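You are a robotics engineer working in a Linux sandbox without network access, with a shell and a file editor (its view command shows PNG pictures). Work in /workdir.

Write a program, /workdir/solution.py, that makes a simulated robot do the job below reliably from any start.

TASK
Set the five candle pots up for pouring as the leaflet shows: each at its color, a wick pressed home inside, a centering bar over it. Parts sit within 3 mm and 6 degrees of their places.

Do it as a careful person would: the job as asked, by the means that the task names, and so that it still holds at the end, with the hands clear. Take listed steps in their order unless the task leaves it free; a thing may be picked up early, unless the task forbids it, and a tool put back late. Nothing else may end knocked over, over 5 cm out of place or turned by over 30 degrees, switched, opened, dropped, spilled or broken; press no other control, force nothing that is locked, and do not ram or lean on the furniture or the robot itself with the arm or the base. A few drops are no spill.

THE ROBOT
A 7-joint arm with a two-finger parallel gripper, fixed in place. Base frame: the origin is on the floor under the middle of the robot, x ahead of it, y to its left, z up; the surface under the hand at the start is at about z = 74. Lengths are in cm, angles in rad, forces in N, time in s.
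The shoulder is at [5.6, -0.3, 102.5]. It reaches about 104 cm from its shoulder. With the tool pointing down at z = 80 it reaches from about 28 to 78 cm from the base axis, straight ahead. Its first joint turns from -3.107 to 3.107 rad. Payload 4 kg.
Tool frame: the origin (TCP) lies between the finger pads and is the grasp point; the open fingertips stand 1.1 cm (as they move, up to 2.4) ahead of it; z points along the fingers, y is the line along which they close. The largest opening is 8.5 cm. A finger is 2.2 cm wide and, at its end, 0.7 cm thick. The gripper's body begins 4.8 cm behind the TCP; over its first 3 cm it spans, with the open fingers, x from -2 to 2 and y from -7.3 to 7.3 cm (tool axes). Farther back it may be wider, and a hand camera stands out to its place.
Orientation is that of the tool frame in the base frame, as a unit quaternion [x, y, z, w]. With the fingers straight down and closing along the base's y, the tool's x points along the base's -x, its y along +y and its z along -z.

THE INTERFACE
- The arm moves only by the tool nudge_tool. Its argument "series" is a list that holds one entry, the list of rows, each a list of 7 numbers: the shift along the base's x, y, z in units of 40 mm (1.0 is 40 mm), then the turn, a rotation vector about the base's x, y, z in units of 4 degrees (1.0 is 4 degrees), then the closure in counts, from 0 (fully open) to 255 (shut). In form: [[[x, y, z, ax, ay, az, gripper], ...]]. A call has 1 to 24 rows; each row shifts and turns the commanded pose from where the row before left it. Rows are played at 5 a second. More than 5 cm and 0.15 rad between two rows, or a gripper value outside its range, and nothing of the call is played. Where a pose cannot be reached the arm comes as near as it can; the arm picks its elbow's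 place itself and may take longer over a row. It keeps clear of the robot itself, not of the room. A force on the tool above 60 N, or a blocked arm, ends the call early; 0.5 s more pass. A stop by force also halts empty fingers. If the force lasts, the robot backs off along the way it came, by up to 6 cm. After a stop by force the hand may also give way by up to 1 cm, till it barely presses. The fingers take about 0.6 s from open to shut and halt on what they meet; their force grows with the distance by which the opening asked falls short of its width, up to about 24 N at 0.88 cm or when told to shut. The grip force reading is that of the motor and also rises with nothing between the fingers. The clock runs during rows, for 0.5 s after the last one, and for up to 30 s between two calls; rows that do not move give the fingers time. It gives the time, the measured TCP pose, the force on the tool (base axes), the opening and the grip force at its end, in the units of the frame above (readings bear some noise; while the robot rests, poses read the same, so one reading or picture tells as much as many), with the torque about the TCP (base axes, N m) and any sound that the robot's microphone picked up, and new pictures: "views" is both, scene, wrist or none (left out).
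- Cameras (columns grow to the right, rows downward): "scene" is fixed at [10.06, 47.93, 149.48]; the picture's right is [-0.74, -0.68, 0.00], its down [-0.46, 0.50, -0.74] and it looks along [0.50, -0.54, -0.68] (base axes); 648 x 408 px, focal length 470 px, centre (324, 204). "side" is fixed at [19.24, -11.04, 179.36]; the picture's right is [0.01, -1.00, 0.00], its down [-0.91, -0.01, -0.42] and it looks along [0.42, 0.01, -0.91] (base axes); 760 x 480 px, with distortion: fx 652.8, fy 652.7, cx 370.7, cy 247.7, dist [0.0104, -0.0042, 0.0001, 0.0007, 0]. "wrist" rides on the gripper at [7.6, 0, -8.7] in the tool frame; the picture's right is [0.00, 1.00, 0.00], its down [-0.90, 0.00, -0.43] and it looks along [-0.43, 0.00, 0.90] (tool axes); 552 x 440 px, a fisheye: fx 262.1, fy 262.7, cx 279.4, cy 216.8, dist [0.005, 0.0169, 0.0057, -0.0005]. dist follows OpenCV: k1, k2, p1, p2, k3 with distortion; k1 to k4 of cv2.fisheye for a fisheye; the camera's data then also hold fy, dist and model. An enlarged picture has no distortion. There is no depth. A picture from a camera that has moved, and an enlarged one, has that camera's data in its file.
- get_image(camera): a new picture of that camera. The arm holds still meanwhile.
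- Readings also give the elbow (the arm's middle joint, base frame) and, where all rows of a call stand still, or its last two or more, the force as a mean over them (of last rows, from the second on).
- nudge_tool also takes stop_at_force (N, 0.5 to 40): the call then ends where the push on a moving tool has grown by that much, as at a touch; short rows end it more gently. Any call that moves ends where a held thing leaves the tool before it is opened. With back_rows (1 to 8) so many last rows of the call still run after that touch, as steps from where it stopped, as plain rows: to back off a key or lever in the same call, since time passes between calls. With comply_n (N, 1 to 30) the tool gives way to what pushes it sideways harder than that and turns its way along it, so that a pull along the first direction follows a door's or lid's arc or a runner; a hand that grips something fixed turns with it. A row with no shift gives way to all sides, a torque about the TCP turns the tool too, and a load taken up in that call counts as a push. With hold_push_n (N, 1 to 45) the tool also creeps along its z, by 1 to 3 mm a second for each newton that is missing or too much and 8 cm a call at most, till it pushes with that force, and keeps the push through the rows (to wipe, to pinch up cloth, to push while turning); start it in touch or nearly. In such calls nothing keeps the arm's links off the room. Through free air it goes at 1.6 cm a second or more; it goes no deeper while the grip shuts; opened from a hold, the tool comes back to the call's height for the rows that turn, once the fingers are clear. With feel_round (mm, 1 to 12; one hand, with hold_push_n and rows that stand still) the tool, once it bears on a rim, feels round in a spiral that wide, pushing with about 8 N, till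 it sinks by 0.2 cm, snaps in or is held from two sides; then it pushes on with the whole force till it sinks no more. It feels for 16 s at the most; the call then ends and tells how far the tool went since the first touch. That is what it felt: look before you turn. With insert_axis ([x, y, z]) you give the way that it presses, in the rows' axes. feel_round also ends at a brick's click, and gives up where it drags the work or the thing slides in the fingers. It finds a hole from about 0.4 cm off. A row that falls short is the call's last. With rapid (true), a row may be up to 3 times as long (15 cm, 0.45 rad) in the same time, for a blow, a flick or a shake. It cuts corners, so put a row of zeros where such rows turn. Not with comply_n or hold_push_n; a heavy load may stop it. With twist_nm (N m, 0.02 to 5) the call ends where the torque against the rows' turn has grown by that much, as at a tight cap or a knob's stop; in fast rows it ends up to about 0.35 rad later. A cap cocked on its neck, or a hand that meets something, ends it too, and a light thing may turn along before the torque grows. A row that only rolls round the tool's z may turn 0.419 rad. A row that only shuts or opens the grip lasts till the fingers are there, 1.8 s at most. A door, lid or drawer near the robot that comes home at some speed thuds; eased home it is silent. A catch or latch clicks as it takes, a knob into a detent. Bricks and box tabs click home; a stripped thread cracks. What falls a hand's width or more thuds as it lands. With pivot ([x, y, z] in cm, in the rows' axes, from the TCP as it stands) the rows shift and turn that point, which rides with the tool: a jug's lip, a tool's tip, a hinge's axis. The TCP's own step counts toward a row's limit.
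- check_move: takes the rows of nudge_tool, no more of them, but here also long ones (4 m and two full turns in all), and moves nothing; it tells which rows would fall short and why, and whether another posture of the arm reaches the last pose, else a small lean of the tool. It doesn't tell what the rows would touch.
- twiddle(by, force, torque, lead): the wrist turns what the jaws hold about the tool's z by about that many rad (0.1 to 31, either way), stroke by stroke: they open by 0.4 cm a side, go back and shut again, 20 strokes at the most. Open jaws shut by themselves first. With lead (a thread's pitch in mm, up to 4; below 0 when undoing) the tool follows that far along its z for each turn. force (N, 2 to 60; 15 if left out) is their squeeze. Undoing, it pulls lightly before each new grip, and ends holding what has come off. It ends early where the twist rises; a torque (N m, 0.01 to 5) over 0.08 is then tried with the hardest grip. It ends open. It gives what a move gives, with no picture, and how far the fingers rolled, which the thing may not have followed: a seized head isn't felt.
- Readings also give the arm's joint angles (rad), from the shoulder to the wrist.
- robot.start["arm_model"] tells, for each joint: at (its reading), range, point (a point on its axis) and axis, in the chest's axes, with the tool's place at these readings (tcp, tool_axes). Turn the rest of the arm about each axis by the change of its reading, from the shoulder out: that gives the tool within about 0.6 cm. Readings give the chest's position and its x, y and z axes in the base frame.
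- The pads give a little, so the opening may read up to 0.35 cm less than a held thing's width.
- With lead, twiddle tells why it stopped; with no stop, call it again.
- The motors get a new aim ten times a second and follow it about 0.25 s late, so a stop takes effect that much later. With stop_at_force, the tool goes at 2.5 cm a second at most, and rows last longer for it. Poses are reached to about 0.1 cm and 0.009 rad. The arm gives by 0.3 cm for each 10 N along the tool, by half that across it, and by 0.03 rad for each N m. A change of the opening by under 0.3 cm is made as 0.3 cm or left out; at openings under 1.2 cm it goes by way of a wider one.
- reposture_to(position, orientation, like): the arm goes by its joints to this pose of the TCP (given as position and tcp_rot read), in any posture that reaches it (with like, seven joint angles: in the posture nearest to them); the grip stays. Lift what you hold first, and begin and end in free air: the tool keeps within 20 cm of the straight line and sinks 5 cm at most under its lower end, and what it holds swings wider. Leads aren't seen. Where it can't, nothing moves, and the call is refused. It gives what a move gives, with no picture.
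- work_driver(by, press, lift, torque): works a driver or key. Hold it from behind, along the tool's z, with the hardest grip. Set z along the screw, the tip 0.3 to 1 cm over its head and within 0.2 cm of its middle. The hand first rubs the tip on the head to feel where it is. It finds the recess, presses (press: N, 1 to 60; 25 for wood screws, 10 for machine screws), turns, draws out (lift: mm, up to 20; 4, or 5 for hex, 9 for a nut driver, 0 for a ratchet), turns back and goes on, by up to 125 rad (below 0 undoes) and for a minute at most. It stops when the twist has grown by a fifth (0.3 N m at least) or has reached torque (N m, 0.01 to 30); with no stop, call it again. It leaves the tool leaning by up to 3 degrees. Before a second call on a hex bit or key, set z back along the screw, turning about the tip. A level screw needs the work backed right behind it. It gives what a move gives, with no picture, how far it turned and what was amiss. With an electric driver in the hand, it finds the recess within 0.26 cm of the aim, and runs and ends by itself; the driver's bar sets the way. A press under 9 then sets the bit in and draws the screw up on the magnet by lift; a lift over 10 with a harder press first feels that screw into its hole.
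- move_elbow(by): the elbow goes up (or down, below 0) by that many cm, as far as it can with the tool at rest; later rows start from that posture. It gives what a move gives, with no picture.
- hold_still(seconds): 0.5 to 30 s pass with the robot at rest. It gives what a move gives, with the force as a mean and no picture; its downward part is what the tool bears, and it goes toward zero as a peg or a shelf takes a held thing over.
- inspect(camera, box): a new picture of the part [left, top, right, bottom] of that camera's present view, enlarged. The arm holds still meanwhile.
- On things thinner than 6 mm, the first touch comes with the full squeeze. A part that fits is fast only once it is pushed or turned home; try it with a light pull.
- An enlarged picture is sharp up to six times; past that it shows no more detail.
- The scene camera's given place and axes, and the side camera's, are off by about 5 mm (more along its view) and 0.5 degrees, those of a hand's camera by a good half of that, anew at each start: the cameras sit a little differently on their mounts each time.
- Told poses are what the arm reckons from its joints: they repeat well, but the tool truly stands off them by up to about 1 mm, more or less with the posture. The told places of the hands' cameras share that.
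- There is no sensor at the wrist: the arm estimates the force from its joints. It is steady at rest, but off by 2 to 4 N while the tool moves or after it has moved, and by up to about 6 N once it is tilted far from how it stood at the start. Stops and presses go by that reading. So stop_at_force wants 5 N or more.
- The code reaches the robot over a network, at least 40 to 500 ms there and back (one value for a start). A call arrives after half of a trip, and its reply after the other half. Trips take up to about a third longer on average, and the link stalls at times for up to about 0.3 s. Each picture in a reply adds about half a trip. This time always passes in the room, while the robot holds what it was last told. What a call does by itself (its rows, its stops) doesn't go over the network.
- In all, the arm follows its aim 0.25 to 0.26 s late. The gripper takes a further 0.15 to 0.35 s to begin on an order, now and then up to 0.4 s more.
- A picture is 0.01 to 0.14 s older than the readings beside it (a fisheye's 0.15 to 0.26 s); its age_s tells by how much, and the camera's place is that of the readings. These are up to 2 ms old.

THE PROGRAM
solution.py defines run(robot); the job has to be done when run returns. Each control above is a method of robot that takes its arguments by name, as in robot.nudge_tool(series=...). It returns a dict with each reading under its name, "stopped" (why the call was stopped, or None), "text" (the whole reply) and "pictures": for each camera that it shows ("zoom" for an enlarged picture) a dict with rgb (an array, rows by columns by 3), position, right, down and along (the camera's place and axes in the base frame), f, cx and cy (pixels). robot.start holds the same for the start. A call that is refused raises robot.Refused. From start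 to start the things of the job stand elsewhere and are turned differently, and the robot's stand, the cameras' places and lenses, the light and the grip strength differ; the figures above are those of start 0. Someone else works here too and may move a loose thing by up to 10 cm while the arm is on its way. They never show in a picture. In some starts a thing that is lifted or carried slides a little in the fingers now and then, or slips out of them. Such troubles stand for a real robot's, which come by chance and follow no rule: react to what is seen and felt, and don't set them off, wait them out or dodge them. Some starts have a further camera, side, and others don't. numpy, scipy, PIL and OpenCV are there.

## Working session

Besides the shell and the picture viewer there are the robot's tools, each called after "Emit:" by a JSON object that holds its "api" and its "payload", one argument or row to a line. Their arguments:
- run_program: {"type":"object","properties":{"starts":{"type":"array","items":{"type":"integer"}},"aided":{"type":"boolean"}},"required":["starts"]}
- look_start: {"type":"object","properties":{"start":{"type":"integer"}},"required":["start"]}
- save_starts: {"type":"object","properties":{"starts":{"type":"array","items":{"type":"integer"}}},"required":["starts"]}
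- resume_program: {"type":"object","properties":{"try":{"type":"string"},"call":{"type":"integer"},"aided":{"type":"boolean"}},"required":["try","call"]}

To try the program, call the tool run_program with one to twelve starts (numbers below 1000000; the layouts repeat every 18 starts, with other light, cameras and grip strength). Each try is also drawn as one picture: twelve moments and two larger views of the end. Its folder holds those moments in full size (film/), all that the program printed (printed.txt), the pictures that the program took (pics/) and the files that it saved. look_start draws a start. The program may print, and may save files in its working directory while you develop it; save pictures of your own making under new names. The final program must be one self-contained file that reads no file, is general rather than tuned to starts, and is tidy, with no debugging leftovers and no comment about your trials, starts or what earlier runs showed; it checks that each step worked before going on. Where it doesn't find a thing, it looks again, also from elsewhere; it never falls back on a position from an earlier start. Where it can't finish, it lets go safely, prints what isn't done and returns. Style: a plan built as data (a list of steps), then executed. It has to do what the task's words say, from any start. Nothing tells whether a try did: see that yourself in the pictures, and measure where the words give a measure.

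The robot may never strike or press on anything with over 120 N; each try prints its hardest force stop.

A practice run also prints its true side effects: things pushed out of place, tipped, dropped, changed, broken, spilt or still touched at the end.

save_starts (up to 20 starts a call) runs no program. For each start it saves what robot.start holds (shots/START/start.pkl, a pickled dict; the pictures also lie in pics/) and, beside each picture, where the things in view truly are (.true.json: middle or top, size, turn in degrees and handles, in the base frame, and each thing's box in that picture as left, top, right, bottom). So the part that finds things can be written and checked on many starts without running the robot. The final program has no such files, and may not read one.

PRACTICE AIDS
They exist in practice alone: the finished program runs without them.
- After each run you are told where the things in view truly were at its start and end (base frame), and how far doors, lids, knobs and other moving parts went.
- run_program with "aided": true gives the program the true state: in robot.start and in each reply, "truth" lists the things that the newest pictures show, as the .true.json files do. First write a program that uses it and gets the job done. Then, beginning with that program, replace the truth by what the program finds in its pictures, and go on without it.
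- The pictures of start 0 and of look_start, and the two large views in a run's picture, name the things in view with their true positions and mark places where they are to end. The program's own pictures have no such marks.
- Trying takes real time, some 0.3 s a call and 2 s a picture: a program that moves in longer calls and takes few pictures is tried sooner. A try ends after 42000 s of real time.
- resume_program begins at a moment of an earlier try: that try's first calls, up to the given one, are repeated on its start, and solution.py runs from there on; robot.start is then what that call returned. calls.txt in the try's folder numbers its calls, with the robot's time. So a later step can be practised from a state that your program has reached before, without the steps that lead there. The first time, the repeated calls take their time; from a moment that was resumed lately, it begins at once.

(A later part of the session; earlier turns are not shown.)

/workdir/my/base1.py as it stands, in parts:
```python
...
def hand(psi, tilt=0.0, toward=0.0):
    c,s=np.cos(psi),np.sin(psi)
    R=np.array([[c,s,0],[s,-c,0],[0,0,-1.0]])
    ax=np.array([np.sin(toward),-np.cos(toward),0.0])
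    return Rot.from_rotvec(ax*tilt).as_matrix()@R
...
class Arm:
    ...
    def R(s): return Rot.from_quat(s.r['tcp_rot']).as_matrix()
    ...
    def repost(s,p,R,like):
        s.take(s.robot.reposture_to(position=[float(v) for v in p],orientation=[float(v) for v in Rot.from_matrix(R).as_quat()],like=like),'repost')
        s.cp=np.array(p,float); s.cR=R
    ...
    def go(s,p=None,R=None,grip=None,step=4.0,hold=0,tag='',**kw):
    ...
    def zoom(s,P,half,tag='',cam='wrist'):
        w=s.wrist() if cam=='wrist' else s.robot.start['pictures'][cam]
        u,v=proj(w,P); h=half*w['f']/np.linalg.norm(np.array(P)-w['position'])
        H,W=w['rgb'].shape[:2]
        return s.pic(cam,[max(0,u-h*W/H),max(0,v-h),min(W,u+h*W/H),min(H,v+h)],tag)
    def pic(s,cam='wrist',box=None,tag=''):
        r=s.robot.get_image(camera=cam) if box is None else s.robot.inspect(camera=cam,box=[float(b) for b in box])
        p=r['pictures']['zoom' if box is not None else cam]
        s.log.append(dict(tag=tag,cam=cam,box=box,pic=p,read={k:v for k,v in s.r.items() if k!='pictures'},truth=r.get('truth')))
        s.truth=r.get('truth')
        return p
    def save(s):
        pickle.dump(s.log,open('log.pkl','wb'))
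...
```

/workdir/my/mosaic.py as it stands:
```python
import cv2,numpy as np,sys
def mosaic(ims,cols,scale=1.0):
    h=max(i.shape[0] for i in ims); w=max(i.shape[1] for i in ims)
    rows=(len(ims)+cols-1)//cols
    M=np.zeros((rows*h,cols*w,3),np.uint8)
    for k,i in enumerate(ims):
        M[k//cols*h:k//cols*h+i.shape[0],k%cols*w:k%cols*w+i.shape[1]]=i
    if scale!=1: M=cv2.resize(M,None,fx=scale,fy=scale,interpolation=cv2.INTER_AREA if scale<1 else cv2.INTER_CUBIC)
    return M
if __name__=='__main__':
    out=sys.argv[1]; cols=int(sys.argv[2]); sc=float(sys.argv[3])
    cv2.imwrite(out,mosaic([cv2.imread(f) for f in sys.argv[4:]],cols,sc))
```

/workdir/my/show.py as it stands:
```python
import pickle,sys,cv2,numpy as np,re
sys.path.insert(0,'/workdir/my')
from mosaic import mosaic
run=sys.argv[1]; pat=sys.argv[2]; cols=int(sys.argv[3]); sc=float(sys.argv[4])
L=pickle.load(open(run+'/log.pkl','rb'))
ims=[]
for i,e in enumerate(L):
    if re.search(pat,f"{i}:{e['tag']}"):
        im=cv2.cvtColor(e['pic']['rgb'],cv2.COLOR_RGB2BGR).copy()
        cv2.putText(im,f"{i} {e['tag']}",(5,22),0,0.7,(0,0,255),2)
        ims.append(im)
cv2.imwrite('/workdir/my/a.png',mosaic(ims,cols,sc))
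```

```bash
cd /workdir && R=$(ls -d runs/* | tail -1); cat $R/printed.txt | grep -v -E '^(time_s|position|tcp_rot|force|moment|width|finger_force|joint|elbow|chest|mean)' | sed -e "s/'size': [^]]*], //g; s/'name': //g; s/'time_s': [0-9.]*, //; s/'//g" | cut -c1-330; python3 my/show.py $R '^(0|1|3|5|6|7|8|9|10|11|18|19|2[0-9]):' 5 0.65
```

```text
repost {position: [49.98, 15.09, 99.99], tcp_rot: [1.0, 0.001, -0.001, 0.001], force: [1.6, -3.6, -0.1], moment: [0.36, 0.41, 0.0], width: 8.53, finger_force: 0.0}
atpot {position: [46.22, 19.45, 79.18], tcp_rot: [1.0, 0.0, -0.001, 0.002], force: [0.9, -0.5, 0.1], moment: [-0.05, 0.24, -0.1], width: 7.0, finger_force: 0.1}
grip {position: [46.18, 19.45, 79.25], tcp_rot: [1.0, 0.0, -0.002, 0.001], force: [1.5, -0.9, -0.3], moment: [0.22, 0.36, 0.04], width: 5.56, finger_force: 23.6}
lift {position: [46.2, 19.47, 89.24], tcp_rot: [1.0, 0.001, -0.001, 0.001], force: [0.5, -0.5, -0.9], moment: [0.04, -0.03, 0.11], width: 5.56, finger_force: 23.7}
hover {position: [59.6, -7.82, 82.18], tcp_rot: [1.0, 0.0, 0.002, 0.001], force: [0.6, -1.7, 0.1], moment: [0.33, 0.01, -0.12], width: 5.56, finger_force: 24.1}
[{teal candle pot, centre: [59.5, -7.9, 80.0], yaw: -30.0, tilt: 0, foot_top_z: [76.9, 83.1]}]
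down {stopped: "stopped in row 10: the force on the tool changed by as much as was asked; the commanded pose now lies on the rows line, as far along as the tool got", position: [59.58, -7.83, 80.04], tcp_rot: [1.0, 0.0, 0.001, 0.001], force: [-0.4, -1.1, 1.7], moment: [0.09, -0.01, 0.05], width: 5.56, finger_force: 24.2, stopped
STOPPED stopped in row 10: the force on the tool changed by as much as was asked; the commanded pose now lies on the rows line, as far along as the tool got
stopped in row 10: the force on the tool changed by as much as was asked; the commanded pose now lies on the rows line, as far along as the tool got
[{teal candle pot, centre: [59.6, -7.9, 77.9], yaw: -30.0, tilt: 0, foot_top_z: [74.8, 81.0]}]
rel {position: [59.58, -7.83, 80.04], tcp_rot: [1.0, 0.0, 0.001, 0.001], force: [0.0, -1.3, 1.1], moment: [0.16, -0.04, 0.07], width: 6.59, finger_force: 0.1}
[{teal candle pot, centre: [59.6, -7.9, 77.9], yaw: -30.0, tilt: 0, foot_top_z: [74.8, 81.0]}]
atwick {position: [71.21, -9.16, 84.05], tcp_rot: [1.0, 0.0, 0.0, 0.002], force: [1.2, -0.3, 1.2], moment: [-0.19, 0.24, 0.17], width: 2.48, finger_force: 0.1}
grip {position: [71.25, -9.09, 84.01], tcp_rot: [1.0, 0.0, 0.0, 0.002], force: [1.7, -0.2, 0.1], moment: [0.03, 0.35, 0.07], width: 0.32, finger_force: 19.2}
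lift {position: [71.3, -9.13, 93.01], tcp_rot: [1.0, 0.0, 0.0, 0.002], force: [0.3, -1.3, -0.9], moment: [0.04, 0.25, -0.04], width: 0.32, finger_force: 18.9}
[{tabbed wick, centre: [69.4, 1.0, 79.5], yaw: -80.0, tilt: 0, foot_top_z: [74.8, 84.3]}, {tabbed wick, centre: [70.3, -4.1, 79.5], yaw: -80.0, tilt: 0, foot_top_z: [74.8, 84.3]}, {tabbed wick, centre: [71.3, -9.2, 88.5], yaw: -79.0, tilt: 0, foot_top_z: [83.8, 93.3]}, {tabbed wick, centre: [72.2, -14.3, 79.5], yaw: -80.0, tilt:
in {position: [59.58, -7.68, 86.0], tcp_rot: [1.0, 0.0, 0.0, 0.002], force: [0.6, -1.4, -1.1], moment: [0.31, 0.08, 0.15], width: 0.32, finger_force: 19.6}
[{tabbed wick, centre: [69.4, 1.0, 79.5], yaw: -80.0, tilt: 0, foot_top_z: [74.8, 84.3]}, {tabbed wick, centre: [70.3, -4.1, 79.5], yaw: -80.0, tilt: 0, foot_top_z: [74.8, 84.3]}, {tabbed wick, centre: [59.6, -7.8, 81.6], yaw: -78.0, tilt: 0, foot_top_z: [76.8, 86.3]}, {tabbed wick, centre: [72.2, -14.3, 79.5], yaw: -80.0, tilt:
down {stopped: "stopped in row 7: the force on the tool changed by as much as was asked; the commanded pose now lies on the rows line, as far along as the tool got", position: [59.66, -7.73, 84.63], tcp_rot: [1.0, 0.0, 0.0, 0.002], force: [0.7, -1.7, 1.2], moment: [0.08, 0.21, -0.07], width: 0.32, finger_force: 19.4, stopped in 
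STOPPED stopped in row 7: the force on the tool changed by as much as was asked; the commanded pose now lies on the rows line, as far along as the tool got
stopped in row 7: the force on the tool changed by as much as was asked; the commanded pose now lies on the rows line, as far along as the tool got
press {position: [59.63, -7.69, 84.62], tcp_rot: [1.0, 0.0, 0.002, 0.003], force: [1.0, -2.1, 4.5], moment: [0.0, 0.27, -0.07], width: 0.32, finger_force: 19.2}
[{tabbed wick, centre: [59.6, -7.8, 80.2], yaw: -64.0, tilt: 1, foot_top_z: [75.4, 84.9]}]
press {position: [59.67, -7.71, 84.61], tcp_rot: [1.0, 0.0, 0.001, 0.003], force: [0.5, -1.7, 6.0], moment: [0.1, 0.34, -0.14], width: 0.32, finger_force: 19.0}
   off [0.01 0.02 0.28]
[{tabbed wick, centre: [59.6, -7.8, 80.2], yaw: -64.0, tilt: 1, foot_top_z: [75.4, 84.9]}]
press {position: [59.68, -7.73, 84.6], tcp_rot: [1.0, 0.0, 0.002, 0.001], force: [0.6, -1.7, 9.4], moment: [0.07, 0.22, 0.09], width: 0.32, finger_force: 18.9}
   off [0.02 0.   0.42]
[{tabbed wick, centre: [59.6, -7.8, 80.2], yaw: -64.0, tilt: 1, foot_top_z: [75.4, 84.9]}]
press {position: [59.58, -7.81, 84.45], tcp_rot: [1.0, -0.001, 0.002, 0.0], force: [0.5, -2.4, 8.9], moment: [0.25, 0.39, 0.14], width: 0.32, finger_force: 19.2, heard: snap}
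   off [-0.08 -0.08  0.42]
[{tabbed wick, centre: [59.6, -7.9, 80.1], yaw: -64.0, tilt: 0, foot_top_z: [75.3, 84.8]}]
press {position: [59.59, -7.81, 84.45], tcp_rot: [1.0, -0.001, 0.002, 0.0], force: [-1.0, -2.8, 11.0], moment: [0.26, 0.42, 0.13], width: 0.32, finger_force: 18.8}
   off [-0.07 -0.08  0.57]
[{tabbed wick, centre: [59.6, -7.9, 80.1], yaw: -64.0, tilt: 0, foot_top_z: [75.3, 84.8]}]
press {position: [59.62, -7.85, 84.33], tcp_rot: [1.0, -0.001, 0.002, 0.0], force: [-1.1, -2.8, 11.5], moment: [0.12, 0.28, 0.25], width: 0.32, finger_force: 19.4}
   off [-0.04 -0.12  0.6 ]
[{tabbed wick, centre: [59.6, -7.9, 80.1], yaw: -64.0, tilt: 0, foot_top_z: [75.3, 84.8]}]
press {position: [59.64, -7.82, 84.23], tcp_rot: [1.0, 0.0, 0.003, 0.0], force: [-1.3, -2.7, 11.5], moment: [0.1, 0.29, 0.31], width: 0.32, finger_force: 19.3}
   off [-0.02 -0.09  0.65]
[{tabbed wick, centre: [59.6, -7.9, 80.1], yaw: -64.0, tilt: 0, foot_top_z: [75.3, 84.8]}]
press {position: [59.64, -7.82, 84.13], tcp_rot: [1.0, 0.0, 0.003, 0.0], force: [-1.3, -2.9, 11.2], moment: [0.19, 0.24, 0.17], width: 0.32, finger_force: 18.7}
   off [-0.02 -0.09  0.7 ]
[{tabbed wick, centre: [59.6, -7.9, 80.1], yaw: -64.0, tilt: 0, foot_top_z: [75.3, 84.8]}]
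rel {position: [59.61, -7.83, 84.13], tcp_rot: [1.0, -0.001, 0.002, 0.0], force: [0.3, -3.1, 0.1], moment: [0.34, 0.2, 0.17], width: 2.48, finger_force: 0.0}
   off [-0.05 -0.1   0.7 ]
[{teal candle pot, centre: [59.5, -7.9, 77.9], yaw: -30.0, tilt: 0, foot_top_z: [74.8, 81.0]}] [{tabbed wick, centre: [69.4, 1.0, 79.5], yaw: -80.0, tilt: 0, foot_top_z: [74.8, 84.3]}, {tabbed wick, centre: [70.3, -4.1, 79.5], yaw: -80.0, tilt: 0, foot_top_z: [74.8, 84.3]}, {tabbed wick, centre: [59.5, -7.9, 80.1], yaw: -64.0, t
atbar {position: [52.4, -35.79, 76.46], tcp_rot: [0.871, -0.491, 0.0, 0.0], force: [0.7, -1.4, 0.2], moment: [0.28, 0.09, 0.11], width: 4.0, finger_force: 0.0}
grip {position: [52.42, -35.79, 76.51], tcp_rot: [0.871, -0.491, 0.0, -0.001], force: [1.1, -1.0, 0.5], moment: [0.13, 0.23, 0.13], width: 1.81, finger_force: 24.1}
lift {position: [52.37, -35.79, 90.49], tcp_rot: [0.872, -0.49, -0.001, 0.0], force: [0.6, -1.3, -0.6], moment: [-0.06, 0.09, -0.04], width: 1.81, finger_force: 23.8}
[{centering bar, centre: [45.1, -27.8, 74.7], yaw: -28.0, tilt: 0, foot_top_z: [74.0, 75.4]}, {centering bar, centre: [52.3, -35.9, 88.8], yaw: -59.0, tilt: 0, foot_top_z: [88.1, 89.5]}, {centering bar, centre: [70.2, -29.7, 74.7], yaw: 84.0, tilt: 0, foot_top_z: [74.0, 75.4]}, {centering bar, centre: [64.3, -54.3, 74.7], yaw: -
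hover {position: [59.55, -7.72, 88.47], tcp_rot: [1.0, 0.002, 0.0, 0.0], force: [0.9, -2.3, -1.3], moment: [0.27, 0.14, -0.19], width: 1.81, finger_force: 23.9}
[{centering bar, centre: [45.1, -27.8, 74.7], yaw: -28.0, tilt: 0, foot_top_z: [74.0, 75.4]}, {centering bar, centre: [59.5, -7.8, 86.6], yaw: 0.0, tilt: 0, foot_top_z: [85.9, 87.3]}, {centering bar, centre: [70.2, -29.7, 74.7], yaw: 84.0, tilt: 0, foot_top_z: [74.0, 75.4]}, {centering bar, centre: [64.3, -54.3, 74.7], yaw: -155
down {stopped: "stopped in row 19: the force on the tool changed by as much as was asked; the commanded pose now lies on the rows line, as far along as the tool got", position: [59.54, -7.7, 83.21], tcp_rot: [1.0, 0.002, -0.001, 0.0], force: [0.2, -1.4, 0.8], moment: [0.15, 0.05, -0.05], width: 1.81, finger_force: 23.9, stopped 
STOPPED stopped in row 19: the force on the tool changed by as much as was asked; the commanded pose now lies on the rows line, as far along as the tool got
stopped in row 19: the force on the tool changed by as much as was asked; the commanded pose now lies on the rows line, as far along as the tool got
rel {position: [59.55, -7.72, 83.23], tcp_rot: [1.0, 0.002, -0.001, 0.0], force: [1.0, -2.4, 0.7], moment: [0.14, 0.23, -0.11], width: 3.04, finger_force: 0.0}
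[{teal candle pot, centre: [59.6, -7.9, 77.9], yaw: -30.0, tilt: 0, foot_top_z: [74.8, 81.0]}] [{centering bar, centre: [45.1, -27.8, 74.7], yaw: -28.0, tilt: 0, foot_top_z: [74.0, 75.4]}, {centering bar, centre: [59.6, -7.8, 81.4], yaw: 1.0, tilt: 0, foot_top_z: [80.7, 82.1]}, {centering bar, centre: [70.2, -29.7, 74.7], yaw: 8
```

View /workdir/my/a.png

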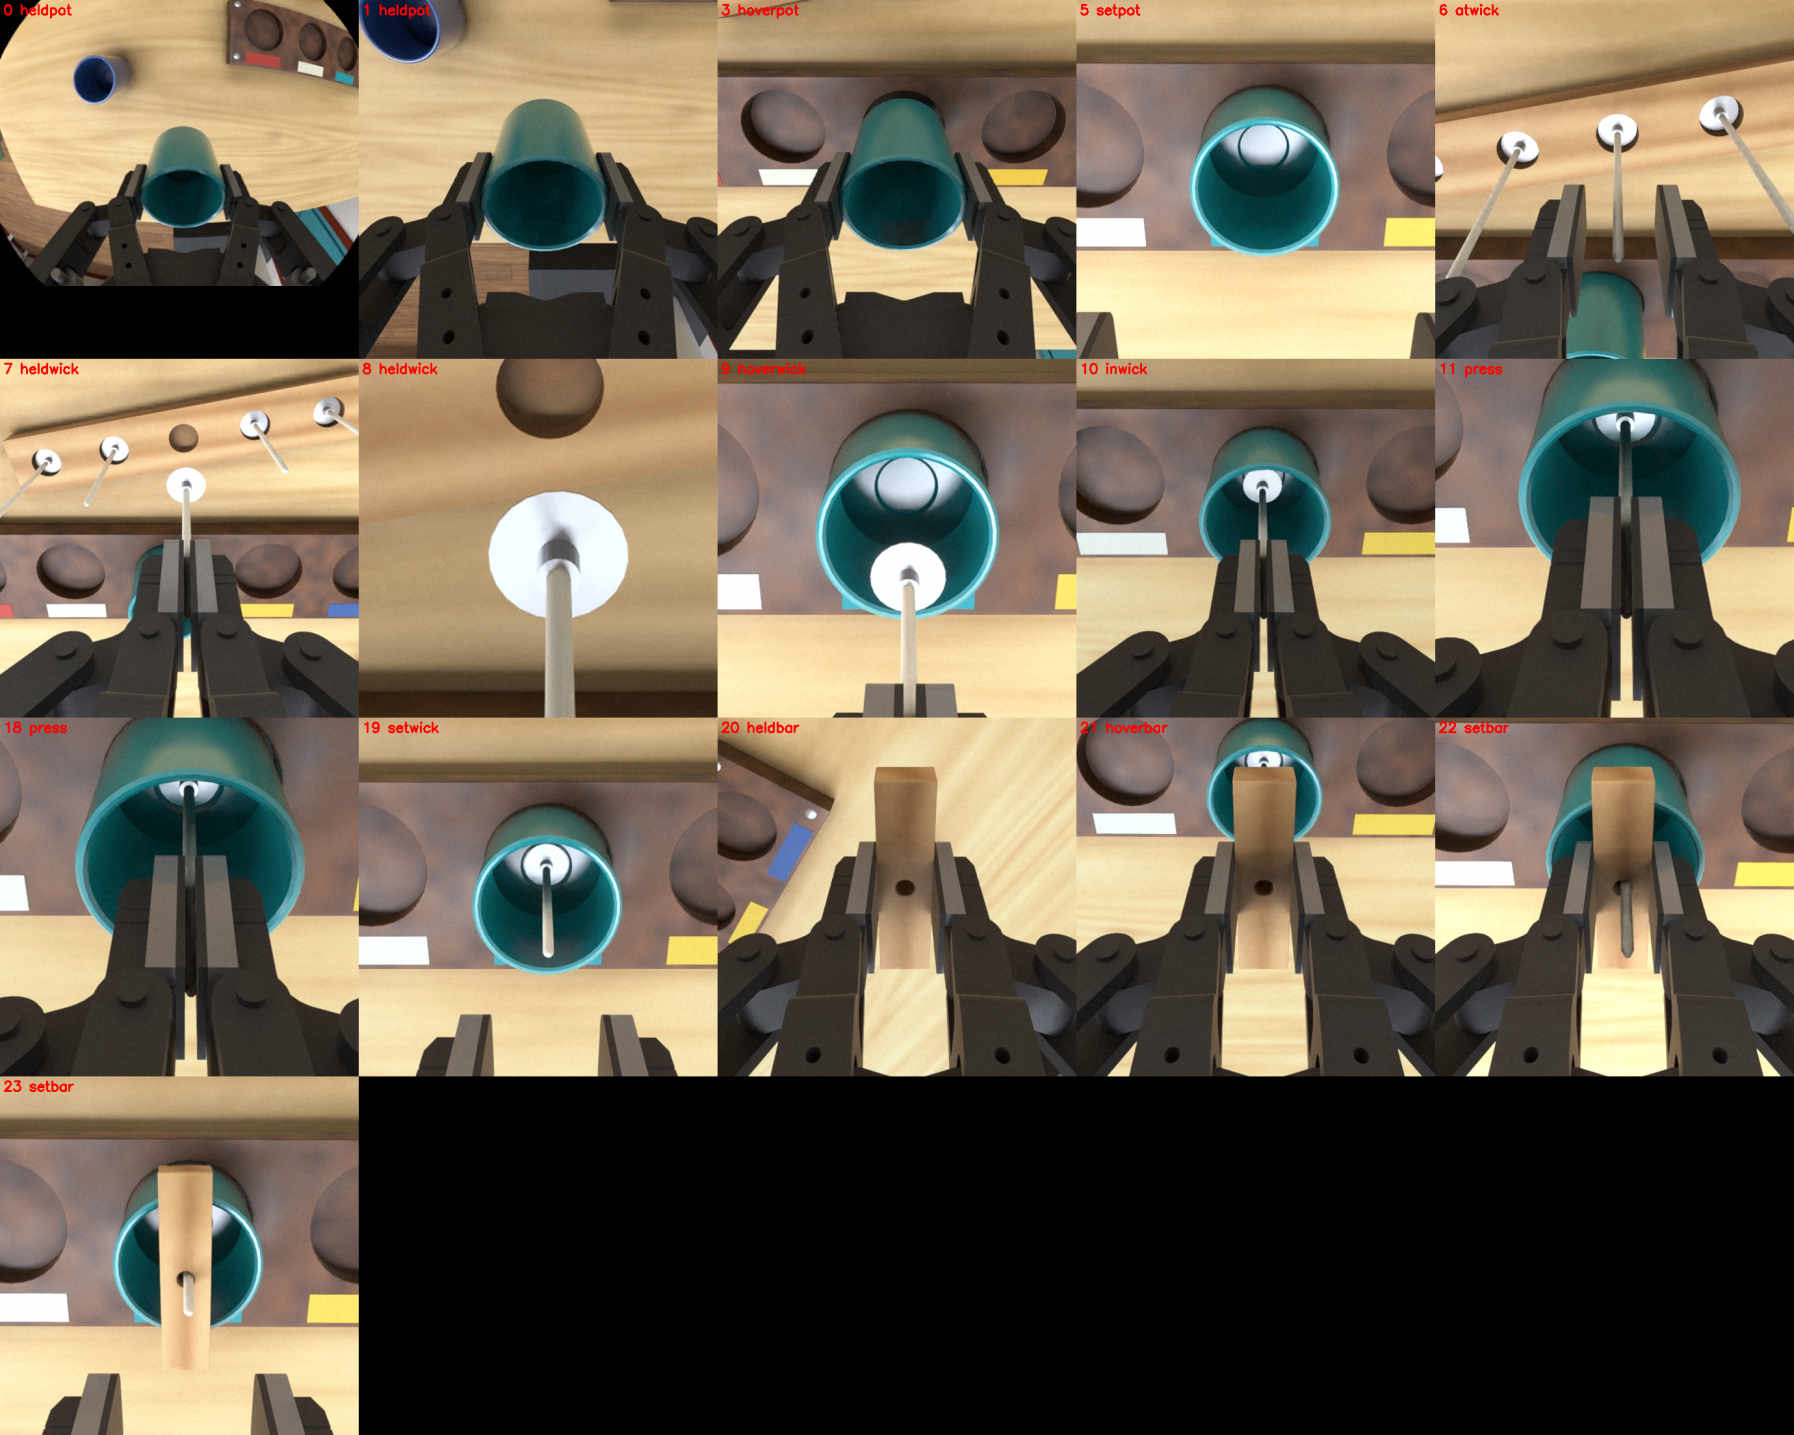

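```bash
cd /workdir && tail -2 runs/006_start0/calls.txt; cat my/base1.py > solution.py; cat >> solution.py <<'E'
def run(robot):
    st=robot.start
    st['pictures']={c:robot.get_image(camera=c)['pictures'][c] for c in ('wrist','scene')}
    a=Arm(robot)
    S=np.array([59.59,-7.75,0.])
    a.go(S+[0,0,96],grip=0)
    a.zoom(S+[0,0,81],4,'side',cam='scene')
    a.go(S+[0,12,90],hand(np.pi/2,0.5,-np.pi/2))
    a.go(S+[0,18,84],hand(np.pi/2,1.0,-np.pi/2))
    a.zoom(S+[0,0,81],4,'side')
    a.go(S+[0,14,96],hand(np.pi/2))
    a.go(S+[0,12,86],hand(np.pi/2))
    a.zoom(S+[0,0,81],4,'side')
    a.go(S+[0,0,100],hand(0))
    a.go(grip=255,hold=3)
    a.zoom(a.p+[0,0,10],16,'hand',cam='scene')
    a.go(R=hand(-0.7))
    a.zoom(a.p+[0,0,10],16,'hand',cam='scene')
    a.go(R=hand(0.85))
    a.zoom(a.p+[0,0,10],16,'hand',cam='scene')
    a.save()
E
```

```text
60 75.8 s nudge_tool
61 75.9 s inspect
```

Emit:
{"api": "resume_program", "payload": {
  "try": "006_start0",
  "call": 61
}}

```text
start 0: the program ran to its end; ended at 99 s after 17 calls; force stops 0; side effects: none; picture: runs/007_start0/film.png
truly, at the start (base frame, cm): red candle pot middle [77.6, 29.6, 77.1], turned 59.0 degrees; centering bar middle [45.1, -27.8, 74.7], turned -28.0 degrees; cream candle pot middle [67.4, 23.0, 77.1], turned 137.0 degrees; centering bar middle [52.5, -35.8, 74.7], turned -59.0 degrees; teal candle pot middle [46.2, 19.5, 77.1], turned -29.0 degrees; centering bar middle [70.2, -29.7, 74.7], turned 84.0 degrees; yellow candle pot middle [70.0, 11.3, 77.1], turned -116.0 degrees; centering bar middle [64.3, -54.3, 74.7], turned -155.0 degrees; blue candle pot middle [53.0, 29.3, 77.1], turned 149.0 degrees; centering bar middle [58.9, -46.7, 74.7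], turned -176.0 degrees; tabbed wick middle [69.4, 1.0, 79.5], turned -80.0 degrees; tabbed wick middle [70.3, -4.1, 79.5], turned -80.0 degrees; tabbed wick middle [71.3, -9.2, 79.5], turned -80.0 degrees; tabbed wick middle [72.2, -14.3, 79.5], turned -80.0 degrees; tabbed wick middle [73.2, -19.4, 79.5], turned -80.0 degrees
truly, at the end (base frame, cm): red candle pot middle [77.6, 29.6, 77.1], turned 59.0 degrees; centering bar middle [45.1, -27.8, 74.7], turned -28.0 degrees; cream candle pot middle [67.4, 23.0, 77.1], turned 137.0 degrees; centering bar middle [59.6, -7.8, 81.4], turned 1.0 degrees; teal candle pot middle [59.6, -7.9, 77.9], turned -30.0 degrees; centering bar middle [70.2, -29.7, 74.7], turned 84.0 degrees; yellow candle pot middle [70.0, 11.3, 77.1], turned -116.0 degrees; centering bar middle [64.3, -54.3, 74.7], turned -155.0 degrees; blue candle pot middle [53.0, 29.3, 77.1], turned 149.0 degrees; centering bar middle [58.9, -46.7, 74.7], turned -176.0 degrees; tabbed wick middle [69.4, 1.0, 79.5], turned -80.0 degrees; tabbed wick middle [70.3, -4.1, 79.5], turned -80.0 degrees; tabbed wick middle [59.6, -7.9, 80.1], turned -64.0 degrees; tabbed wick middle [72.2, -14.3, 79.5], turned -80.0 degrees; tabbed wick middle [73.2, -19.4, 79.5], turned -80.0 degrees; wick stand middle [71.3, -9.2, 74.8], turned -80.0 degrees
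```

```bash
cd /workdir && R=$(ls -d runs/* | tail -1); echo $R; cat $R/printed.txt|tail; python3 my/show.py $R '.' 3 0.9
```

```text
runs/007_start0
```

View /workdir/my/a.png

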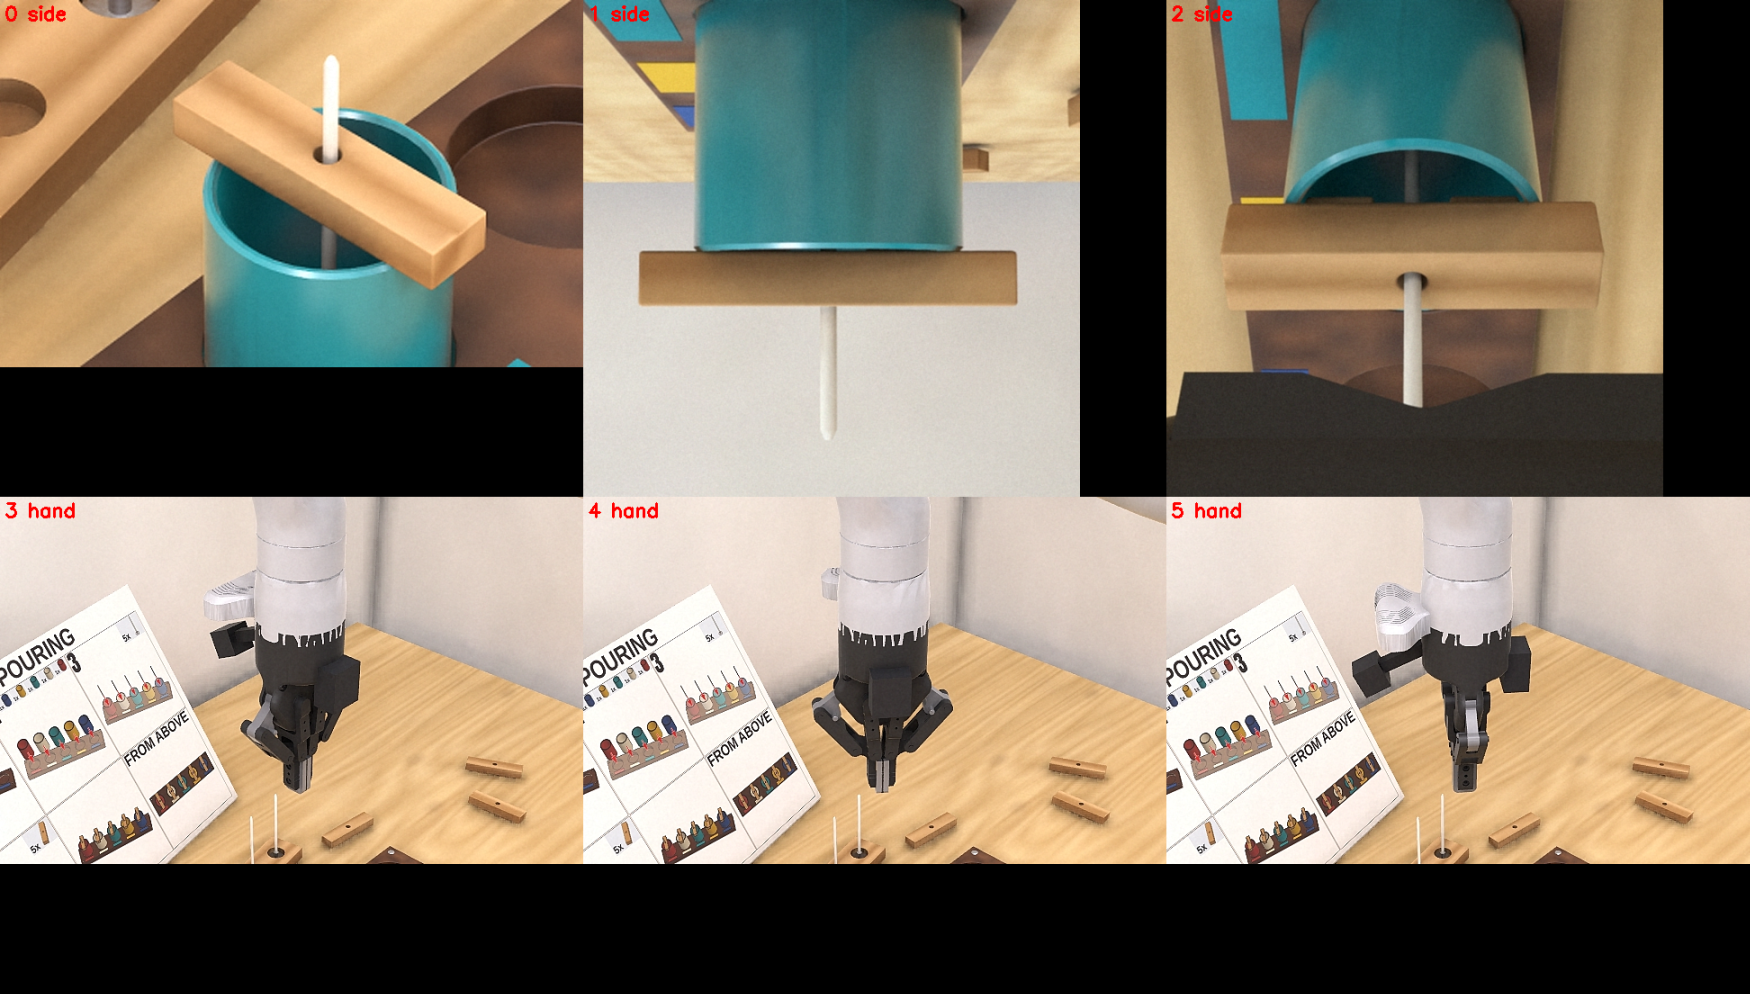

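```bash
cd /workdir && cat my/base1.py > solution.py; cat >> solution.py <<'E'
SH=np.array([6,0,102.5])
def like(p,R):
    w=p-30.95*R[:,2]-SH; r=np.hypot(w[0],w[1]); d=np.linalg.norm(w); az=np.arctan2(w[1],w[0])
    q4=np.arccos(np.clip((d*d-42.08**2-31.43**2)/(2*42.08*31.43),-1,1))
    q2=np.arctan2(r,w[2])-np.arctan2(31.43*np.sin(q4),42.08+31.43*np.cos(q4))
    psi=np.arctan2(R[1,0],R[0,0])
    return [float(v) for v in (az,q2,0,q4,0,np.pi-q2-q4,(psi-az+np.pi)%(2*np.pi)-np.pi)]
def run(robot):
    a=Arm(robot); T=robot.start['truth']
    first=True
    for az,rad,tilt in [(0,48,0),(0.6,48,0),(0.6,66,.35),(0,66,.35),(-.6,66,.35),(-.6,48,0)]:
        p=np.array([6+rad*np.cos(az),rad*np.sin(az),105]); R=hand(az,tilt,az)
        if first: a.repost(p,R,like(p,R)); first=False; a.go(hold=1)
        else: a.go(p,R,hold=1)
        a.pic(tag='survey'); print(a.r['joint angles'])
    a.save()
E
```

```text
(no output)
```

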